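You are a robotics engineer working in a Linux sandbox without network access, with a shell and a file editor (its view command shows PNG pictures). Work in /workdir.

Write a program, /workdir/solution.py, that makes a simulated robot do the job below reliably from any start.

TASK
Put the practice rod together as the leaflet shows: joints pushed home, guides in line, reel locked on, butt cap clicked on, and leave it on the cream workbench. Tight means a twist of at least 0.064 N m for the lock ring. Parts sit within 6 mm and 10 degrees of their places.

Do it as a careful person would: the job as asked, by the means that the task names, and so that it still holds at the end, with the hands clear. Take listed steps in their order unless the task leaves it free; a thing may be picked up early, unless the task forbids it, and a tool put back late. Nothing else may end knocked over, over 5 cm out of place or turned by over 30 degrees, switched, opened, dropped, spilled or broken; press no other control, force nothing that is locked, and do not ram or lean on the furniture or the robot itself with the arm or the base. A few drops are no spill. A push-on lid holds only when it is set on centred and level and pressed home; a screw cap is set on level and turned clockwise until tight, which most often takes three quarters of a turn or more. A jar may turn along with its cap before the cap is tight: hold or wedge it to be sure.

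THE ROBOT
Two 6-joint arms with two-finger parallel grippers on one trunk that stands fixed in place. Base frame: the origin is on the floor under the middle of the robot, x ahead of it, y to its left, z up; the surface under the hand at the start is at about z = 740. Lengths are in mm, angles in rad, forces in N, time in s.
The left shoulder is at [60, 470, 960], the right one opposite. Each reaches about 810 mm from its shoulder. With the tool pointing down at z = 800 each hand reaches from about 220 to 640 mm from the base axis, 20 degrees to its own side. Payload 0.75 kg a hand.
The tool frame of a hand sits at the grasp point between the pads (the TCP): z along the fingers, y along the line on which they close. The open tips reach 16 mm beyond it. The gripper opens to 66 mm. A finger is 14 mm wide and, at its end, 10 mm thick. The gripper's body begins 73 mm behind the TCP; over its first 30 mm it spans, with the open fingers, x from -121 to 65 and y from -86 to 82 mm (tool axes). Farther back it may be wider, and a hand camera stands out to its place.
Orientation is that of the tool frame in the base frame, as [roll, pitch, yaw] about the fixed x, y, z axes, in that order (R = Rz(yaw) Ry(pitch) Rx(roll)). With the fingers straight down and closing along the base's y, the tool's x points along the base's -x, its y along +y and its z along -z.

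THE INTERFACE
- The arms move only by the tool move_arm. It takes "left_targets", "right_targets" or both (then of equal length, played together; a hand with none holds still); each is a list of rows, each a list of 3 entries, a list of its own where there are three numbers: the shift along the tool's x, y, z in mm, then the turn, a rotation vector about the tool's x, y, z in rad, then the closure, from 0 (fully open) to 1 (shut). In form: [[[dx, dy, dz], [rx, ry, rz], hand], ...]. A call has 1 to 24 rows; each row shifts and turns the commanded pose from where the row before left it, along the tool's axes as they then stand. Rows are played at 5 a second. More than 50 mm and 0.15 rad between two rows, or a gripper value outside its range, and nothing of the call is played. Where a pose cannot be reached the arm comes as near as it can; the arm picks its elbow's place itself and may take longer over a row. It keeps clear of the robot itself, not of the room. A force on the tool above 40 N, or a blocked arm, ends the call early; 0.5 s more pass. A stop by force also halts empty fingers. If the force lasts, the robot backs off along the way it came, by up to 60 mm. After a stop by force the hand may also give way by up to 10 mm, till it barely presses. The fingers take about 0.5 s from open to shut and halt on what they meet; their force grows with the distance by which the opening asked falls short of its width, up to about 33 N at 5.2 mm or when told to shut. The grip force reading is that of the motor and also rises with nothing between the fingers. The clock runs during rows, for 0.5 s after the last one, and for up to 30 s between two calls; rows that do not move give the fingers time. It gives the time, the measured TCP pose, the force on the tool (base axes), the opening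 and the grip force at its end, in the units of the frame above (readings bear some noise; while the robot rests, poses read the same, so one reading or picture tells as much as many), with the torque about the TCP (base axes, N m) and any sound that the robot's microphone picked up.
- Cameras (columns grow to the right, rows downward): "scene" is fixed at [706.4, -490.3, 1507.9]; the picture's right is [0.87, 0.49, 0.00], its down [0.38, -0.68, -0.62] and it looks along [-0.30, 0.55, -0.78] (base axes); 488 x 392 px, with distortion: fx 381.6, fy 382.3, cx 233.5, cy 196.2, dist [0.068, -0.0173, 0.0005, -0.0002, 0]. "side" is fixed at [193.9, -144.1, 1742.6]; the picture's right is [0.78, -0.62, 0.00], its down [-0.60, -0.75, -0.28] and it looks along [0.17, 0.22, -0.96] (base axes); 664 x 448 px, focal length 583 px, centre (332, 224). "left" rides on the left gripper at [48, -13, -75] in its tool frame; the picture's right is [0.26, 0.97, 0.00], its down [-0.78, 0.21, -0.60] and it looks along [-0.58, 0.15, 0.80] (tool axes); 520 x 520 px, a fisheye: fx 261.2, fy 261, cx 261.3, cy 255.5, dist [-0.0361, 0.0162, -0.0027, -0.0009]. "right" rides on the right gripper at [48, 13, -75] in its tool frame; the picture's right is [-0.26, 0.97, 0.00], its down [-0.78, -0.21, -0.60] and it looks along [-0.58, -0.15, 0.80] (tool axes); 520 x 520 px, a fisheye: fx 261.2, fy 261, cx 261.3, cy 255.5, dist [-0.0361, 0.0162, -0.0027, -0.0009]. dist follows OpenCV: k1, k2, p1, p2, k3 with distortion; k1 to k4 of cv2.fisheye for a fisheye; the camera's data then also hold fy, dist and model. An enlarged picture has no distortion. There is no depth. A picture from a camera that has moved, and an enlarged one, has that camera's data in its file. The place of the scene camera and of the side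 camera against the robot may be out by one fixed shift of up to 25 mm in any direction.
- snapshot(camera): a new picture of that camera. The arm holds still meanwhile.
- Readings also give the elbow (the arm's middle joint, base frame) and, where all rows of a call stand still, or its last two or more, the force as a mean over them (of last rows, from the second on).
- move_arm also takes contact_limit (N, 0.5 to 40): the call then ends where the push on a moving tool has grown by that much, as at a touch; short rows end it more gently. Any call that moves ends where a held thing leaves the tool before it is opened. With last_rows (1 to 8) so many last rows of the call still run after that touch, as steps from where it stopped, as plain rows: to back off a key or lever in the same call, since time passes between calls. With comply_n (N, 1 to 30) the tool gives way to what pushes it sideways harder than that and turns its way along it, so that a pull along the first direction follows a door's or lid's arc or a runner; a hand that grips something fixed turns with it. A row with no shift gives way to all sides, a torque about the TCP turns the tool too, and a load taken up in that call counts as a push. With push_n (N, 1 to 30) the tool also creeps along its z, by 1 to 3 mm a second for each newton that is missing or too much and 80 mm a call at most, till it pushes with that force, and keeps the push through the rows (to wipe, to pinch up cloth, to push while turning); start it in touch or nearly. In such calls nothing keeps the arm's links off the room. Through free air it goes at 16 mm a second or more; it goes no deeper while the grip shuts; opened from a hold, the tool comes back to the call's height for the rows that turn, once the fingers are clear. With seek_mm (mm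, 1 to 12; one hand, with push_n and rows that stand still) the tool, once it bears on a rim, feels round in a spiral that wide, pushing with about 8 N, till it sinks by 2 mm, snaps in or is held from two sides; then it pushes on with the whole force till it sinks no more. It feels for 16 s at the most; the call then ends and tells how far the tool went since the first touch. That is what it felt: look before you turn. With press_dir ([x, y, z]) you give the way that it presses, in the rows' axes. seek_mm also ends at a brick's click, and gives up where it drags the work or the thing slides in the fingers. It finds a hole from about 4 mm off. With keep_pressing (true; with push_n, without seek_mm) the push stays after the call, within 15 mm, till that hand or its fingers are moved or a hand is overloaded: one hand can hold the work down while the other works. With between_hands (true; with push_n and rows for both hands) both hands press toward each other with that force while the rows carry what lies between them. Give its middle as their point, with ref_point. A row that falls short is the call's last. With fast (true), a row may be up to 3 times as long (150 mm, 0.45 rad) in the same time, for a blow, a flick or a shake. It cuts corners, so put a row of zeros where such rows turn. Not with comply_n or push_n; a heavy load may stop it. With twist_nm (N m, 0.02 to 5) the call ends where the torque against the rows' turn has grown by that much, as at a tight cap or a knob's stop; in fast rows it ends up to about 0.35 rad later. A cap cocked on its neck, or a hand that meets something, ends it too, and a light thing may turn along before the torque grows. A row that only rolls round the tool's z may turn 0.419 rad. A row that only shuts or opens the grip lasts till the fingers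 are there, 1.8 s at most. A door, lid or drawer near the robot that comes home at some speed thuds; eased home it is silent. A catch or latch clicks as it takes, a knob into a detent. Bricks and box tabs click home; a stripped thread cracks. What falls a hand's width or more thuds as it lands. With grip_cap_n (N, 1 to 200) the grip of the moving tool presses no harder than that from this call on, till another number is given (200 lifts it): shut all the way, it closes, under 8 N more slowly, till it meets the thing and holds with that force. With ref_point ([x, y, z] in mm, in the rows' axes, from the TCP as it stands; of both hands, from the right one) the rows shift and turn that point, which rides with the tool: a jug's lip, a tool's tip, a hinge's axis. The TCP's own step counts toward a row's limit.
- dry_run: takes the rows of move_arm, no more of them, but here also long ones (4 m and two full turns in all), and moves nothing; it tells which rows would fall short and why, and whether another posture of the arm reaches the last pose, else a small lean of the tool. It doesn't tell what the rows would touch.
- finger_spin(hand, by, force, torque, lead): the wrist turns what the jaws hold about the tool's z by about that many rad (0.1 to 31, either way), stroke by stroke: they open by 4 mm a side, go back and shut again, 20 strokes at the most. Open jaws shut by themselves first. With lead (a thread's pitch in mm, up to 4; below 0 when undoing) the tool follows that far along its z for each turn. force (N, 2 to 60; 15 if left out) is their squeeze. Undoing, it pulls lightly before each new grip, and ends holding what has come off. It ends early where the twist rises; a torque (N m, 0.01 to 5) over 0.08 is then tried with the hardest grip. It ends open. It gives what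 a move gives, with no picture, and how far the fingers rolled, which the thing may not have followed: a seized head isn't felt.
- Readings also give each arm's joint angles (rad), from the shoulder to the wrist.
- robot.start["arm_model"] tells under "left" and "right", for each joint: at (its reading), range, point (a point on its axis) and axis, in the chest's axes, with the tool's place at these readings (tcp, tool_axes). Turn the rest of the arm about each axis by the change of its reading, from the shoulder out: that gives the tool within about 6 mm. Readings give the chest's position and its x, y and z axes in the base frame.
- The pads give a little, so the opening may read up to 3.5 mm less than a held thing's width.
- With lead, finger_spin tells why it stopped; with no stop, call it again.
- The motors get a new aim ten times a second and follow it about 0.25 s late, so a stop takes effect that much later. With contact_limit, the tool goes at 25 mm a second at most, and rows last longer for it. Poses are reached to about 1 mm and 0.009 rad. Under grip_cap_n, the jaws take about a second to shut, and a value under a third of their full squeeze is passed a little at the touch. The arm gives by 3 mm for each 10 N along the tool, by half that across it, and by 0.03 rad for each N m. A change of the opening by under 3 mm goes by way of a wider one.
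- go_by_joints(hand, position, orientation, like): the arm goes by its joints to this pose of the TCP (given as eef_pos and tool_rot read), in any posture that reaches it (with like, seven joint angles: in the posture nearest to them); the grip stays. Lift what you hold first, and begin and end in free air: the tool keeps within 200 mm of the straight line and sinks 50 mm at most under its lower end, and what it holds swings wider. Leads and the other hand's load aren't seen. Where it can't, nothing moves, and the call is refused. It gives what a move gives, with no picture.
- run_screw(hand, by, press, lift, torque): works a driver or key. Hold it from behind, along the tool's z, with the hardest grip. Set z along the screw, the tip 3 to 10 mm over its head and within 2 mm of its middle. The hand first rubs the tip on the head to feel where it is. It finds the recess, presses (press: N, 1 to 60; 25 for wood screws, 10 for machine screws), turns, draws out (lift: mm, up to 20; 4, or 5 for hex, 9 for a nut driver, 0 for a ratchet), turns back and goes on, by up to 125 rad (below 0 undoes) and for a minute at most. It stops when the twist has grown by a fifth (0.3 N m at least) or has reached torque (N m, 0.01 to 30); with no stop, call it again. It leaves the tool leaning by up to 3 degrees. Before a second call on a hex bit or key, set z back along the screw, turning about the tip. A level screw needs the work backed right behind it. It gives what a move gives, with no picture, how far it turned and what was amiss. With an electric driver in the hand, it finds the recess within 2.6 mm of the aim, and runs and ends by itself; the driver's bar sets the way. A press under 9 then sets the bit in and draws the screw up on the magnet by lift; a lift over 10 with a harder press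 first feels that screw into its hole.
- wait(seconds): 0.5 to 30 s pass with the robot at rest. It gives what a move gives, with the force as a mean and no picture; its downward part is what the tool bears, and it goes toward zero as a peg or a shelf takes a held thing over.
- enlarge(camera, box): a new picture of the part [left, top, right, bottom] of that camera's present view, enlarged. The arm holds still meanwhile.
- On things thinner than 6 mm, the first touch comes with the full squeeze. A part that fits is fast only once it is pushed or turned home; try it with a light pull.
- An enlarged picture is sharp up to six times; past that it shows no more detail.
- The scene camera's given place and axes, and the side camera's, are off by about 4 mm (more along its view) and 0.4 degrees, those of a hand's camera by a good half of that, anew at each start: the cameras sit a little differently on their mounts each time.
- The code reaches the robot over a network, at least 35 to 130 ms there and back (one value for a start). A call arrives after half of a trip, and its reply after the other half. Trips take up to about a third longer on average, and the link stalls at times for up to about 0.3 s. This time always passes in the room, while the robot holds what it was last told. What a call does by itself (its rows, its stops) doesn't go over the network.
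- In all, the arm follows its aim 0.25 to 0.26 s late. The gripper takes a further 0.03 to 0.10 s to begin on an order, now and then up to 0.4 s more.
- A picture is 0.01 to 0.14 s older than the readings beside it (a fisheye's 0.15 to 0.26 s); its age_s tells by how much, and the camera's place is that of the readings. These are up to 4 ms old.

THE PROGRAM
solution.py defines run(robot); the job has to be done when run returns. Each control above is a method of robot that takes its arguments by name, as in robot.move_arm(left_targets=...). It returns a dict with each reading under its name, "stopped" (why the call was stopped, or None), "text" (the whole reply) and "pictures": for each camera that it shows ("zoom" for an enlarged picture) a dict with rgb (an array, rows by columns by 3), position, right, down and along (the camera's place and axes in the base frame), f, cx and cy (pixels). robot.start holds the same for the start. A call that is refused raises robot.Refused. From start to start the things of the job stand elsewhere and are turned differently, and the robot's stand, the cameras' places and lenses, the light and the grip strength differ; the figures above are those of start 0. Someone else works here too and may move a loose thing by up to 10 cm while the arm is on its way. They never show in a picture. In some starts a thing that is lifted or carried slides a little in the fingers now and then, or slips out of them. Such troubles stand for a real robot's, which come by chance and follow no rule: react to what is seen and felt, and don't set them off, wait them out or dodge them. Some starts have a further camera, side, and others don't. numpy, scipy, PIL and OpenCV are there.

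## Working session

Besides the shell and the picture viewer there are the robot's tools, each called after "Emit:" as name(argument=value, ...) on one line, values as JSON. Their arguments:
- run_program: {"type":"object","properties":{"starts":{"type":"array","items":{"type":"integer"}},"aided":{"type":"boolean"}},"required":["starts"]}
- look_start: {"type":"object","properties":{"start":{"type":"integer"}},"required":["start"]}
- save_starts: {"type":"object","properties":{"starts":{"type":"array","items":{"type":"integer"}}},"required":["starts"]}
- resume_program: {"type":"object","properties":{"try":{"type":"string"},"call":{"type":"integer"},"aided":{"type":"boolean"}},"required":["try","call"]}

Start 0 reads:
clock: 0.0
left_eef_pos: [358.4, 215.3, 977.4]
left_tool_rot: [3.134, -0.008, 3.14]
left_force: [-0.3, -0.5, -0.1]
left_moment: [-0.04, 0.0, -0.01]
left_width: 65.9
left_grasp_force: 0.0
left_joint angles: [0.707, 0.148, 0.0, 1.663, 0.0, 1.342, 0.703]
left_elbow: [137.7, 402.2, 1249.0]
right_eef_pos: [342.2, -91.2, 1006.6]
right_tool_rot: [-3.13, -0.007, -3.14]
right_force: [-0.2, -0.1, -0.1]
right_moment: [0.0, 0.01, 0.01]
right_width: 66.0
right_grasp_force: 0.0
right_joint angles: [0.93, 0.412, 0.0, 1.173, 0.0, 1.569, 0.929]
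right_elbow: [165.2, -331.5, 1211.2]
chest position: [-0.4, 1.0, 961.1]
chest axes: [[1.0, 0.0, 0.0], [0.0, 1.0, 0.0], [0.0, 0.0, 1.0]]
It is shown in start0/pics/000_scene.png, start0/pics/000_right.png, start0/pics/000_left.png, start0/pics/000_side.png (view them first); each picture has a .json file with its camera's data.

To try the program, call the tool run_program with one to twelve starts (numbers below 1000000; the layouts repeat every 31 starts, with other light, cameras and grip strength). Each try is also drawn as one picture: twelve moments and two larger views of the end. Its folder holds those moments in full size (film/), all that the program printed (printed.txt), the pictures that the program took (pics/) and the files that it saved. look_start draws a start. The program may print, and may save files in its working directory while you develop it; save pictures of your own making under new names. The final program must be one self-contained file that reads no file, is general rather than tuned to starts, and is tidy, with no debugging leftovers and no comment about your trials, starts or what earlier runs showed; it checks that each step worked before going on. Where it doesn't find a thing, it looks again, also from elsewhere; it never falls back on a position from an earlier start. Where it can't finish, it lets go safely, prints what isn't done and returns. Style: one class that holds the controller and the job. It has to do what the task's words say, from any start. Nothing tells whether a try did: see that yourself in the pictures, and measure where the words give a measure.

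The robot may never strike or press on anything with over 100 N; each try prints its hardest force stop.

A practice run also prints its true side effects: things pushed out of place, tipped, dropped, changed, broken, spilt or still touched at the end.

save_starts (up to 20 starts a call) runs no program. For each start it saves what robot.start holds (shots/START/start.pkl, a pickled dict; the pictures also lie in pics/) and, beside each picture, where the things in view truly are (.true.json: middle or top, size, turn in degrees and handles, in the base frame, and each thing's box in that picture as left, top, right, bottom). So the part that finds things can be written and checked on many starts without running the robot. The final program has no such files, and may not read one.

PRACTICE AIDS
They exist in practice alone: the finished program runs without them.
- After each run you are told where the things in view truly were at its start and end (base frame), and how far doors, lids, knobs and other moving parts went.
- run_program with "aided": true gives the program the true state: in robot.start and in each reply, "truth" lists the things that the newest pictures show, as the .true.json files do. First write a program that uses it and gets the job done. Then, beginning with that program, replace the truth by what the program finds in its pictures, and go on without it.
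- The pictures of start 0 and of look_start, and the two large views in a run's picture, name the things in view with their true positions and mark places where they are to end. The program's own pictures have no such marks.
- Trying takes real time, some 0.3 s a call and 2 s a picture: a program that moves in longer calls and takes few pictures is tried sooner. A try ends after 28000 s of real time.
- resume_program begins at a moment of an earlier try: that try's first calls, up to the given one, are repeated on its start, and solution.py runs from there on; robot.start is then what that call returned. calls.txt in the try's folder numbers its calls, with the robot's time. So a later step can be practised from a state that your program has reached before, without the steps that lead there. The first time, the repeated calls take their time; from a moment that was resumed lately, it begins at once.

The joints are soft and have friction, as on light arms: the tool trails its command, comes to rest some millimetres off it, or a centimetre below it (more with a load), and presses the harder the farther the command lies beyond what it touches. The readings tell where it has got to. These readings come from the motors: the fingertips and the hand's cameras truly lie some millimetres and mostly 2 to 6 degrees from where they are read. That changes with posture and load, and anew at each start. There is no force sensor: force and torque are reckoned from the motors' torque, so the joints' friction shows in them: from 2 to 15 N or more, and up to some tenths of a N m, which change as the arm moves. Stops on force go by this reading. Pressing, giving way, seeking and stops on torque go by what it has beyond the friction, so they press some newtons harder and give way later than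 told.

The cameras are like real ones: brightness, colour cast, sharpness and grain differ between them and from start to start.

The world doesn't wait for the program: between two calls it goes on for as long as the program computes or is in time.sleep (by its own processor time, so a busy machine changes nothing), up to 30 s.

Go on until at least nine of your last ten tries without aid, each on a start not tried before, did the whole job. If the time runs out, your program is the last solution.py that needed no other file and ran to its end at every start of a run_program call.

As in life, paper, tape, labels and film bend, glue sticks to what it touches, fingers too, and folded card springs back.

```bash
cd /workdir; ls -laR . | head -60; cat start0/pics/*.json; nproc; free -g; python3 -c "import cv2, numpy, scipy; print(cv2.__version__, numpy.__version__, scipy.__version__)"; pip list 2>/dev/null
```

```text
.:
total 16
drwxr-xr-x  4 agent agent 4096 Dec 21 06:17 .
drwxr-xr-x 22 root  root  4096 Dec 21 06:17 ..
drwxr-xr-x  2 agent agent 4096 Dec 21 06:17 pics
drwxr-xr-x  3 agent agent 4096 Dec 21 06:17 start0

./pics:
total 8
drwxr-xr-x 2 agent agent 4096 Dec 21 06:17 .
drwxr-xr-x 4 agent agent 4096 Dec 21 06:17 ..

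./start0:
total 12
drwxr-xr-x 3 agent agent 4096 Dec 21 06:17 .
drwxr-xr-x 4 agent agent 4096 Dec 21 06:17 ..
drwxr-xr-x 2 agent agent 4096 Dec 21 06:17 pics

./start0/pics:
total 1360
drwxr-xr-x 2 agent agent   4096 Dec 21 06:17 .
drwxr-xr-x 3 agent agent   4096 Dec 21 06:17 ..
-rw-r--r-- 1 agent agent    273 Jan  1  1970 000_left.json
-rw-r--r-- 1 agent agent 317774 Jan  1  1970 000_left.png
-rw-r--r-- 1 agent agent    276 Jan  1  1970 000_right.json
-rw-r--r-- 1 agent agent 343892 Jan  1  1970 000_right.png
-rw-r--r-- 1 agent agent    272 Jan  1  1970 000_scene.json
-rw-r--r-- 1 agent agent 279271 Jan  1  1970 000_scene.png
-rw-r--r-- 1 agent agent    197 Jan  1  1970 000_side.json
-rw-r--r-- 1 agent agent 419013 Jan  1  1970 000_side.png
{"position": [312.3, 201.4, 1051.0], "right": [-0.2545, 0.967, 0.0102], "down": [0.7818, 0.1996, 0.5909], "along": [0.5693, 0.1584, -0.8067], "f": 261.2, "cx": 261.3, "cy": 255.5, "fy": 261.0, "dist": [-0.0361, 0.0162, -0.0027, -0.0009], "model": "fisheye", "age_s": 0.185}{"position": [295.6, -77.4, 1085.5], "right": [0.2562, 0.9666, -0.0103], "down": [0.7789, -0.2001, 0.5943], "along": [0.5724, -0.1603, -0.8042], "f": 261.2, "cx": 261.3, "cy": 255.5, "fy": 261.0, "dist": [-0.0361, 0.0162, -0.0027, -0.0009], "model": "fisheye", "age_s": 0.237}{"position": [706.4, -490.3, 1507.9], "right": [0.8734, 0.487, 0.0], "down": [0.3805, -0.6824, -0.6241], "along": [-0.304, 0.5451, -0.7813], "f": 381.6, "cx": 233.5, "cy": 196.2, "fy": 382.3, "dist": [0.068, -0.0173, 0.0005, -0.0002, 0], "model": "radial", "age_s": 0.064}{"position": [193.9, -144.1, 1742.6], "right": [0.7809, -0.6247, 0.0], "down": [-0.6004, -0.7505, -0.2764], "along": [0.1726, 0.2158, -0.9611], "f": 583.3, "cx": 332.0, "cy": 224.0, "age_s": 0.078}2
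               total        used        free      shared  buff/cache   available
Mem:               3           0           3           0           0           3
Swap:              0           0           0
4.12.0 2.3.5 1.16.1
```

View /workdir/start0/pics/000_scene.png

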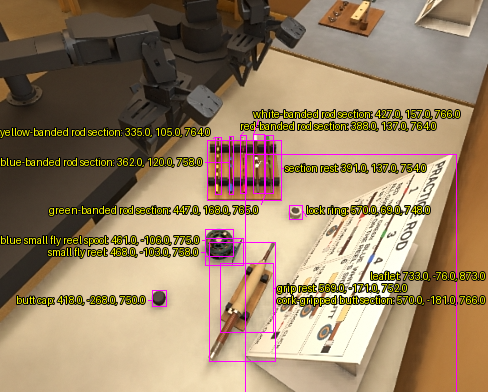

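View /workdir/start0/pics/000_side.png

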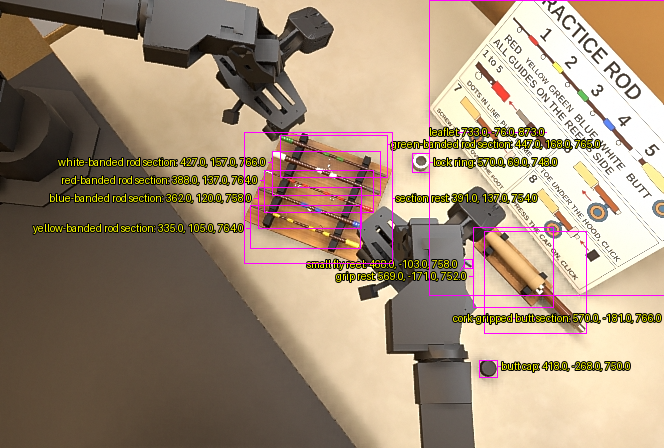

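View /workdir/start0/pics/000_left.png

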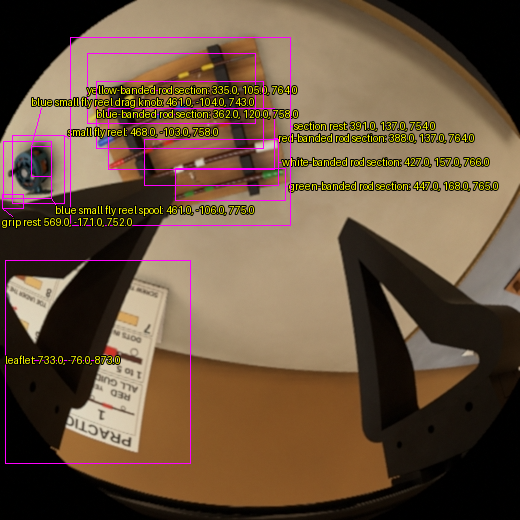

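View /workdir/start0/pics/000_right.png

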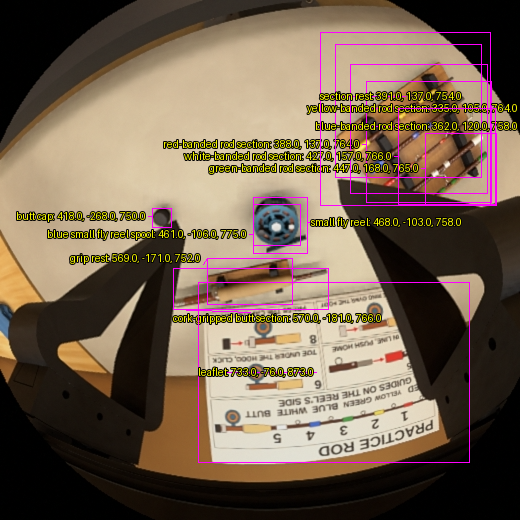

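Emit:
save_starts(starts=[0,1,2,3,4,5,6,7,8,9,10,11,12,13,14,15,16,17,18,19])

```text
shots/0: start.pkl, pics/000_scene.true.json, pics/000_right.true.json, pics/000_left.true.json, pics/000_side.true.json
shots/1: start.pkl, pics/000_scene.true.json, pics/000_right.true.json, pics/000_left.true.json, pics/000_side.true.json
shots/2: start.pkl, pics/000_scene.true.json, pics/000_right.true.json, pics/000_left.true.json, pics/000_side.true.json
shots/3: start.pkl, pics/000_scene.true.json, pics/000_right.true.json, pics/000_left.true.json, pics/000_side.true.json
shots/4: start.pkl, pics/000_scene.true.json, pics/000_right.true.json, pics/000_left.true.json, pics/000_side.true.json
shots/5: start.pkl, pics/000_scene.true.json, pics/000_right.true.json, pics/000_left.true.json, pics/000_side.true.json
shots/6: start.pkl, pics/000_scene.true.json, pics/000_right.true.json, pics/000_left.true.json, pics/000_side.true.json
shots/7: start.pkl, pics/000_scene.true.json, pics/000_right.true.json, pics/000_left.true.json, pics/000_side.true.json
shots/8: start.pkl, pics/000_scene.true.json, pics/000_right.true.json, pics/000_left.true.json, pics/000_side.true.json
shots/9: start.pkl, pics/000_scene.true.json, pics/000_right.true.json, pics/000_left.true.json, pics/000_side.true.json
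shots/10: start.pkl, pics/000_scene.true.json, pics/000_right.true.json, pics/000_left.true.json, pics/000_side.true.json
shots/11: start.pkl, pics/000_scene.true.json, pics/000_right.true.json, pics/000_left.true.json, pics/000_side.true.json
shots/12: start.pkl, pics/000_scene.true.json, pics/000_right.true.json, pics/000_left.true.json, pics/000_side.true.json
shots/13: start.pkl, pics/000_scene.true.json, pics/000_right.true.json, pics/000_left.true.json, pics/000_side.true.json
shots/14: start.pkl, pics/000_scene.true.json, pics/000_right.true.json, pics/000_left.true.json, pics/000_side.true.json
shots/15: start.pkl, pics/000_scene.true.json, pics/000_right.true.json, pics/000_left.true.json, pics/000_side.true.json
shots/16: start.pkl, pics/000_scene.true.json, pics/000_right.true.json, pics/000_left.true.json, pics/000_side.true.json
shots/17: start.pkl, pics/000_scene.true.json, pics/000_right.true.json, pics/000_left.true.json, pics/000_side.true.json
shots/18: start.pkl, pics/000_scene.true.json, pics/000_right.true.json, pics/000_left.true.json, pics/000_side.true.json
shots/19: start.pkl, pics/000_scene.true.json, pics/000_right.true.json, pics/000_left.true.json, pics/000_side.true.json
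```

Emit:
save_starts(starts=[20,21,22,23,24,25,26,27,28,29,30])

```text
shots/20: start.pkl, pics/000_scene.true.json, pics/000_right.true.json, pics/000_left.true.json, pics/000_side.true.json
shots/21: start.pkl, pics/000_scene.true.json, pics/000_right.true.json, pics/000_left.true.json, pics/000_side.true.json
shots/22: start.pkl, pics/000_scene.true.json, pics/000_right.true.json, pics/000_left.true.json, pics/000_side.true.json
shots/23: start.pkl, pics/000_scene.true.json, pics/000_right.true.json, pics/000_left.true.json, pics/000_side.true.json
shots/24: start.pkl, pics/000_scene.true.json, pics/000_right.true.json, pics/000_left.true.json, pics/000_side.true.json
shots/25: start.pkl, pics/000_scene.true.json, pics/000_right.true.json, pics/000_left.true.json, pics/000_side.true.json
shots/26: start.pkl, pics/000_scene.true.json, pics/000_right.true.json, pics/000_left.true.json, pics/000_side.true.json
shots/27: start.pkl, pics/000_scene.true.json, pics/000_right.true.json, pics/000_left.true.json, pics/000_side.true.json
shots/28: start.pkl, pics/000_scene.true.json, pics/000_right.true.json, pics/000_left.true.json, pics/000_side.true.json
shots/29: start.pkl, pics/000_scene.true.json, pics/000_right.true.json, pics/000_left.true.json, pics/000_side.true.json
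shots/30: start.pkl, pics/000_scene.true.json, pics/000_right.true.json, pics/000_left.true.json, pics/000_side.true.json
```

```bash
cd /workdir; ls shots/0 shots/0/pics; python3 -c "
import pickle, json
s=pickle.load(open('shots/0/start.pkl','rb'))
for k,v in s.items():
    if k=='pictures':
        for c,p in v.items(): print(c,{a:(b.shape if a=='rgb' else b) for a,b in p.items()})
    else: print(k,':',v)
"; cat shots/0/pics/000_scene.true.json
```

```text
shots/0:
pics
start.pkl

shots/0/pics:
000_left.json
000_left.png
000_left.true.json
000_right.json
000_right.png
000_right.true.json
000_scene.json
000_scene.png
000_scene.true.json
000_side.json
000_side.png
000_side.true.json
stopped : None
text : clock: 0.0
left_eef_pos: [358.4, 215.3, 977.4]
left_tool_rot: [3.134, -0.008, 3.14]
left_force: [-0.3, -0.5, -0.1]
left_moment: [-0.04, 0.0, -0.01]
left_width: 65.9
left_grasp_force: 0.0
left_joint angles: [0.707, 0.148, 0.0, 1.663, 0.0, 1.342, 0.703]
left_elbow: [137.7, 402.2, 1249.0]
right_eef_pos: [342.2, -91.2, 1006.6]
right_tool_rot: [-3.13, -0.007, -3.14]
right_force: [-0.2, -0.1, -0.1]
right_moment: [0.0, 0.01, 0.01]
right_width: 66.0
right_grasp_force: 0.0
right_joint angles: [0.93, 0.412, 0.0, 1.173, 0.0, 1.569, 0.929]
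right_elbow: [165.2, -331.5, 1211.2]
chest position: [-0.4, 1.0, 961.1]
chest axes: [[1.0, 0.0, 0.0], [0.0, 1.0, 0.0], [0.0, 0.0, 1.0]]
clock : 0.0
left_eef_pos : [358.4, 215.3, 977.4]
left_tool_rot : [3.134, -0.008, 3.14]
left_force : [-0.3, -0.5, -0.1]
left_moment : [-0.04, 0.0, -0.01]
left_width : 65.9
left_grasp_force : 0.0
left_joint angles : [0.707, 0.148, 0.0, 1.663, 0.0, 1.342, 0.703]
left_elbow : [137.7, 402.2, 1249.0]
right_eef_pos : [342.2, -91.2, 1006.6]
right_tool_rot : [-3.13, -0.007, -3.14]
right_force : [-0.2, -0.1, -0.1]
right_moment : [0.0, 0.01, 0.01]
right_width : 66.0
right_grasp_force : 0.0
right_joint angles : [0.93, 0.412, 0.0, 1.173, 0.0, 1.569, 0.929]
right_elbow : [165.2, -331.5, 1211.2]
chest position : [-0.4, 1.0, 961.1]
chest axes : [[1.0, 0.0, 0.0], [0.0, 1.0, 0.0], [0.0, 0.0, 1.0]]
scene {'position': array([ 706.4, -490.3, 1507.9]), 'right': array([0.8734, 0.487 , 0.    ]), 'down': array([ 0.3805, -0.6824, -0.6241]), 'along': array([-0.304 ,  0.5451, -0.7813]), 'f': 381.6, 'cx': 233.5, 'cy': 196.2, 'fy': 382.3, 'dist': array([ 0.068 , -0.0173,  0.0005, -0.0002,  0.    ]), 'model': 'radial', 'age_s': 0.064, 'rgb': (392, 488, 3)}
right {'position': array([ 295.6,  -77.4, 1085.5]), 'right': array([ 0.2562,  0.9666, -0.0103]), 'down': array([ 0.7789, -0.2001,  0.5943]), 'along': array([ 0.5724, -0.1603, -0.8042]), 'f': 261.2, 'cx': 261.3, 'cy': 255.5, 'fy': 261.0, 'dist': array([-0.0361,  0.0162, -0.0027, -0.0009]), 'model': 'fisheye', 'age_s': 0.237, 'rgb': (520, 520, 3)}
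left {'position': array([ 312.3,  201.4, 1051. ]), 'right': array([-0.2545,  0.967 ,  0.0102]), 'down': array([0.7818, 0.1996, 0.5909]), 'along': array([ 0.5693,  0.1584, -0.8067]), 'f': 261.2, 'cx': 261.3, 'cy': 255.5, 'fy': 261.0, 'dist': array([-0.0361,  0.0162, -0.0027, -0.0009]), 'model': 'fisheye', 'age_s': 0.185, 'rgb': (520, 520, 3)}
side {'position': array([ 193.9, -144.1, 1742.6]), 'right': array([ 0.7809, -0.6247,  0.    ]), 'down': array([-0.6004, -0.7505, -0.2764]), 'along': array([ 0.1726,  0.2158, -0.9611]), 'f': 583.3, 'cx': 332.0, 'cy': 224.0, 'age_s': 0.078, 'rgb': (448, 664, 3)}
{"time_s": 0.0, "things": [{"name": "cream workbench", "top": [525.0, -20.0, 740.0], "size": [1420.0, 680.0], "yaw": -90.0}, {"name": "red-banded rod section", "centre": [388.0, 137.0, 764.0], "size": [8.0, 12.0, 204.0], "yaw": -57.0, "tilt": 89, "foot_top_z": [759.0, 769.0], "box": [240, 135, 246, 193]}, {"name": "yellow-banded rod section", "centre": [335.0, 105.0, 764.0], "size": [8.0, 15.0, 200.0], "yaw": 118.0, "tilt": 89, "foot_top_z": [759.0, 770.0], "box": [215, 137, 221, 194]}, {"name": "green-banded rod section", "centre": [447.0, 168.0, 765.0], "size": [10.0, 17.0, 200.0], "yaw": -61.0, "tilt": 89, "foot_top_z": [759.0, 771.0], "box": [265, 135, 273, 193]}, {"name": "blue-banded rod section", "centre": [362.0, 120.0, 758.0], "size": [13.0, 23.0, 200.0], "yaw": 30.0, "tilt": 89, "foot_top_z": [746.0, 771.0], "box": [229, 136, 233, 194]}, {"name": "white-banded rod section", "centre": [427.0, 157.0, 766.0], "size": [15.0, 25.0, 200.0], "yaw": 121.0, "tilt": 89, "foot_top_z": [757.0, 775.0], "box": [253, 134, 264, 193]}, {"name": "cork-gripped butt section", "centre": [570.0, -181.0, 766.0], "size": [25.0, 25.0, 277.0], "yaw": -88.0, "tilt": 89, "foot_top_z": [750.0, 782.0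], "box": [209, 242, 275, 361]}, {"name": "small fly reel", "centre": [468.0, -103.0, 758.0], "size": [24.0, 74.0, 63.0], "yaw": 153.0, "tilt": 90, "foot_top_z": [746.0, 770.0], "box": [205, 238, 243, 265]}, {"name": "lock ring", "centre": [570.0, 69.0, 748.0], "size": [28.0, 28.0, 16.0], "yaw": 116.0, "tilt": 0, "foot_top_z": [740.0, 756.0], "box": [289, 205, 302, 219]}, {"name": "butt cap", "centre": [418.0, -268.0, 750.0], "size": [26.0, 26.0, 20.0], "yaw": 110.0, "tilt": 0, "foot_top_z": [740.0, 760.0], "box": [152, 290, 166, 306]}, {"name": "section rest", "centre": [391.0, 137.0, 754.0], "size": [210.0, 184.0, 28.0], "yaw": -60.0, "tilt": 0, "foot_top_z": [740.0, 768.0], "box": [207, 140, 281, 200]}, {"name": "blue small fly reel spool", "centre": [461.0, -106.0, 775.0], "handles": [[458.0, -124.0, 788.0]], "moves": "turns", "axis": [0.0, 0.0, 1.0], "pivot": [461.0, -104.0, 764.0], "now": 0.0, "shut_open": [0.0, 360.0], "box": [205, 229, 233, 256]}, {"name": "blue small fly reel drag knob", "centre": [461.0, -104.0, 743.0], "handles": [[461.0, -104.0, 743.0]], "moves": "turns", "axis": [0.0, 0.0, -1.0], "pivot": [461.0, -104.0, 743.0], "now": 0.0, "shut_open": [0.0, 300.0]}, {"name": "grip rest", "centre": [569.0, -171.0, 752.0], "size": [140.0, 52.0, 24.0], "yaw": -88.0, "tilt": 0, "foot_top_z": [740.0, 764.0], "box": [220, 263, 273, 332]}, {"name": "leaflet", "centre": [733.0, -76.0, 873.0], "size": [420.0, 193.0, 265.0], "yaw": -94.0, "tilt": 0, "foot_top_z": [740.0, 1005.0], "box": [245, 154, 456, 404]}]}
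```

```bash
cd /workdir; mkdir -p dev v; cat > dev/common.py <<'E'
import pickle, json, numpy as np, cv2
from PIL import Image
def load(s): return pickle.load(open(f'/workdir/shots/{s}/start.pkl','rb'))
def truth(s):
    import glob
    d={}
    for f in glob.glob(f'/workdir/shots/{s}/pics/*.true.json'):
        for t in json.load(open(f))['things']: d[t['name']]=t
    return d
def sheet(imgs,cols,path,size=None):
    if size is None: size=(max(i.shape[1] for i in imgs),max(i.shape[0] for i in imgs))
    rows=(len(imgs)+cols-1)//cols
    o=np.zeros((rows*size[1],cols*size[0],3),np.uint8)
    for k,i in enumerate(imgs):
        i=i[:size[1],:size[0]]
        o[k//cols*size[1]:k//cols*size[1]+i.shape[0],k%cols*size[0]:k%cols*size[0]+i.shape[1]]=i
    Image.fromarray(o).save(path)
E
cd dev; python3 -c "
from common import *
ims=[]
for s in range(31):
    d=load(s)
    im=d['pictures']['scene']['rgb'].copy()
    cv2.putText(im,str(s),(5,25),0,0.8,(255,0,0),2)
    ims.append(im)
    print(s,list(d['pictures']),d['pictures']['scene']['rgb'].shape,d['pictures']['left']['rgb'].shape,d['pictures']['scene']['position'],d['pictures']['scene']['f'],d['left_eef_pos'],d['right_eef_pos'], d['chest position'])
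sheet(ims[:12],4,'../v/s1.png');sheet(ims[12:24],4,'../v/s2.png');sheet(ims[24:],4,'../v/s3.png')
print(load(0).keys())
"
```

```text
0 ['scene', 'right', 'left', 'side'] (392, 488, 3) (520, 520, 3) [ 706.4 -490.3 1507.9] 381.6 [358.4, 215.3, 977.4] [342.2, -91.2, 1006.6] [-0.4, 1.0, 961.1]
1 ['scene', 'right', 'left', 'side'] (392, 488, 3) (520, 520, 3) [-120.   548.3 1884.4] 533.9 [428.6, 286.4, 990.7] [351.1, -40.7, 1008.8] [0.6, 2.2, 959.4]
2 ['scene', 'right', 'left', 'side'] (392, 488, 3) (520, 520, 3) [ 173.4 -696.9 1400.8] 533.9 [364.1, 203.3, 974.0] [286.5, -43.5, 1025.5] [-0.1, 0.7, 960.3]
3 ['scene', 'right', 'left', 'side'] (392, 488, 3) (520, 520, 3) [ 327.9 -558.2 1569.7] 441.0 [357.7, 216.3, 990.2] [351.4, -37.0, 986.4] [0.9, -0.0, 959.3]
4 ['scene', 'right', 'left', 'side'] (392, 488, 3) (520, 520, 3) [ 694.8 -488.2 1495.8] 383.2 [383.7, 342.9, 1053.8] [288.0, -29.0, 1019.6] [-0.8, 0.2, 958.8]
5 ['scene', 'right', 'left', 'side'] (392, 488, 3) (520, 520, 3) [ 115.3 -497.  1618.8] 422.1 [385.7, 284.5, 1063.3] [288.7, -26.7, 1074.4] [-1.0, -0.2, 959.7]
6 ['scene', 'right', 'left', 'side'] (392, 488, 3) (520, 520, 3) [ 282.2 -610.7 1538.9] 449.9 [385.3, 347.0, 1049.6] [351.6, -32.7, 974.7] [-0.6, -0.5, 959.2]
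7 ['scene', 'right', 'left', 'side'] (392, 488, 3) (520, 520, 3) [  624.6 -1071.   1592.7] 533.9 [363.0, 208.9, 984.7] [401.0, -117.9, 968.7] [-0.7, -0.5, 960.7]
8 ['scene', 'right', 'left', 'side'] (392, 488, 3) (520, 520, 3) [ 400.2 -752.3 1459.9] 465.4 [367.9, 198.3, 1012.8] [343.0, -88.8, 972.9] [0.3, 0.0, 959.8]
9 ['scene', 'right', 'left', 'side'] (392, 488, 3) (520, 520, 3) [ 340.5  785.4 1338.1] 450.2 [342.1, 316.8, 1040.7] [353.4, -28.8, 994.0] [1.2, -0.5, 959.7]
10 ['scene', 'right', 'left', 'side'] (392, 488, 3) (520, 520, 3) [ 498.8 -735.6 1382.5] 417.2 [413.0, 328.9, 1044.5] [352.3, -37.8, 1017.0] [1.4, 0.5, 959.3]
11 ['scene', 'right', 'left', 'side'] (392, 488, 3) (520, 520, 3) [-200.6  406.6 1326.9] 533.9 [363.6, 209.7, 976.4] [271.4, -102.0, 1063.7] [0.3, 0.7, 961.6]
12 ['scene', 'right', 'left', 'side'] (392, 488, 3) (520, 520, 3) [  74.5 -827.1 1638.5] 533.9 [417.3, 311.1, 1008.4] [289.8, -19.4, 1068.4] [-0.6, -0.4, 960.5]
13 ['scene', 'right', 'left', 'side'] (392, 488, 3) (520, 520, 3) [ -71.4  970.2 1497.2] 533.9 [365.6, 254.5, 1060.5] [348.2, -60.9, 997.6] [0.9, 0.3, 960.7]
14 ['scene', 'right', 'left', 'side'] (392, 488, 3) (520, 520, 3) [ 502.7 -830.8 1703.7] 533.9 [431.3, 379.2, 1048.4] [352.6, -10.2, 990.3] [-0.4, 0.7, 960.0]
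15 ['scene', 'right', 'left', 'side'] (392, 488, 3) (520, 520, 3) [ 614.7  573.7 1563. ] 533.9 [337.4, 247.4, 1041.7] [347.9, -64.3, 983.6] [-0.8, -0.4, 960.2]
16 ['scene', 'right', 'left', 'side'] (392, 488, 3) (520, 520, 3) [ 749.2 -574.8 1454.3] 376.1 [360.8, 324.3, 998.6] [346.9, -68.0, 1004.2] [-1.2, -0.1, 961.2]
17 ['scene', 'right', 'left', 'side'] (392, 488, 3) (520, 520, 3) [-169.7 1009.1 1603.8] 533.9 [334.0, 395.5, 1000.8] [285.6, 52.3, 942.5] [-0.2, 0.3, 960.3]
18 ['scene', 'right', 'left', 'side'] (392, 488, 3) (520, 520, 3) [ 272.8  723.8 1382. ] 413.0 [354.6, 288.8, 1002.4] [353.9, 14.3, 967.5] [0.4, 0.6, 960.7]
19 ['scene', 'right', 'left', 'side'] (392, 488, 3) (520, 520, 3) [ 236.3 -617.9 1462.7] 445.2 [429.2, 377.4, 995.3] [287.8, -22.8, 1006.9] [0.3, -0.6, 959.9]
20 ['scene', 'right', 'left', 'side'] (392, 488, 3) (520, 520, 3) [ 153.1  774.9 1370.9] 481.8 [355.2, 220.8, 1067.1] [352.2, -29.7, 981.5] [-0.5, 0.9, 959.9]
21 ['scene', 'right', 'left', 'side'] (392, 488, 3) (520, 520, 3) [ -14.5  975.8 1512.9] 533.9 [363.8, 208.8, 1049.2] [348.5, -59.7, 985.0] [-0.2, 0.1, 960.3]
22 ['scene', 'right', 'left', 'side'] (392, 488, 3) (520, 520, 3) [ 274.8 -790.2 1435. ] 430.7 [335.4, 110.8, 1028.4] [352.6, -224.8, 1016.9] [0.5, -0.4, 959.2]
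23 ['scene', 'right', 'left', 'side'] (392, 488, 3) (520, 520, 3) [ -71.   324.  1565.5] 517.6 [461.0, 328.4, 1016.4] [343.4, -84.5, 994.2] [-0.3, 0.4, 959.4]
24 ['scene', 'right', 'left', 'side'] (392, 488, 3) (520, 520, 3) [ 200.8 -903.2 1740.9] 533.9 [359.7, 361.1, 1025.5] [289.5, -3.8, 1048.3] [-0.9, 0.4, 960.0]
25 ['scene', 'right', 'left', 'side'] (392, 488, 3) (520, 520, 3) [-217.7  465.9 1356.2] 533.9 [367.7, 254.1, 1061.1] [347.2, -70.7, 976.5] [-0.4, -0.1, 960.3]
26 ['scene', 'right', 'left', 'side'] (392, 488, 3) (520, 520, 3) [ 265.5 -695.8 1424.7] 433.8 [391.8, 288.7, 1024.2] [275.8, -87.7, 1075.2] [0.4, 1.1, 959.8]
27 ['scene', 'right', 'left', 'side'] (392, 488, 3) (520, 520, 3) [  80.7  716.3 1382.3] 533.9 [321.1, 329.6, 1058.8] [352.5, -17.4, 981.8] [-0.1, -0.4, 959.3]
28 ['scene', 'right', 'left', 'side'] (392, 488, 3) (520, 520, 3) [ 667.1 -629.4 1514.6] 385.7 [407.3, 276.7, 975.5] [340.6, -95.6, 1012.4] [0.2, 0.2, 960.0]
29 ['scene', 'right', 'left', 'side'] (392, 488, 3) (520, 520, 3) [ 546.3 -324.5 1565. ] 416.5 [294.6, 382.3, 1037.4] [354.4, 3.8, 963.2] [1.2, -0.8, 959.8]
30 ['scene', 'right', 'left', 'side'] (392, 488, 3) (520, 520, 3) [-171.6 -434.9 1401.4] 421.6 [411.3, 357.8, 1070.3] [350.9, -43.5, 1017.1] [-0.1, 0.9, 959.4]
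dict_keys(['stopped', 'text', 'clock', 'left_eef_pos', 'left_tool_rot', 'left_force', 'left_moment', 'left_width', 'left_grasp_force', 'left_joint angles', 'left_elbow', 'right_eef_pos', 'right_tool_rot', 'right_force', 'right_moment', 'right_width', 'right_grasp_force', 'right_joint angles', 'right_elbow', 'chest position', 'chest axes', 'pictures'])
```

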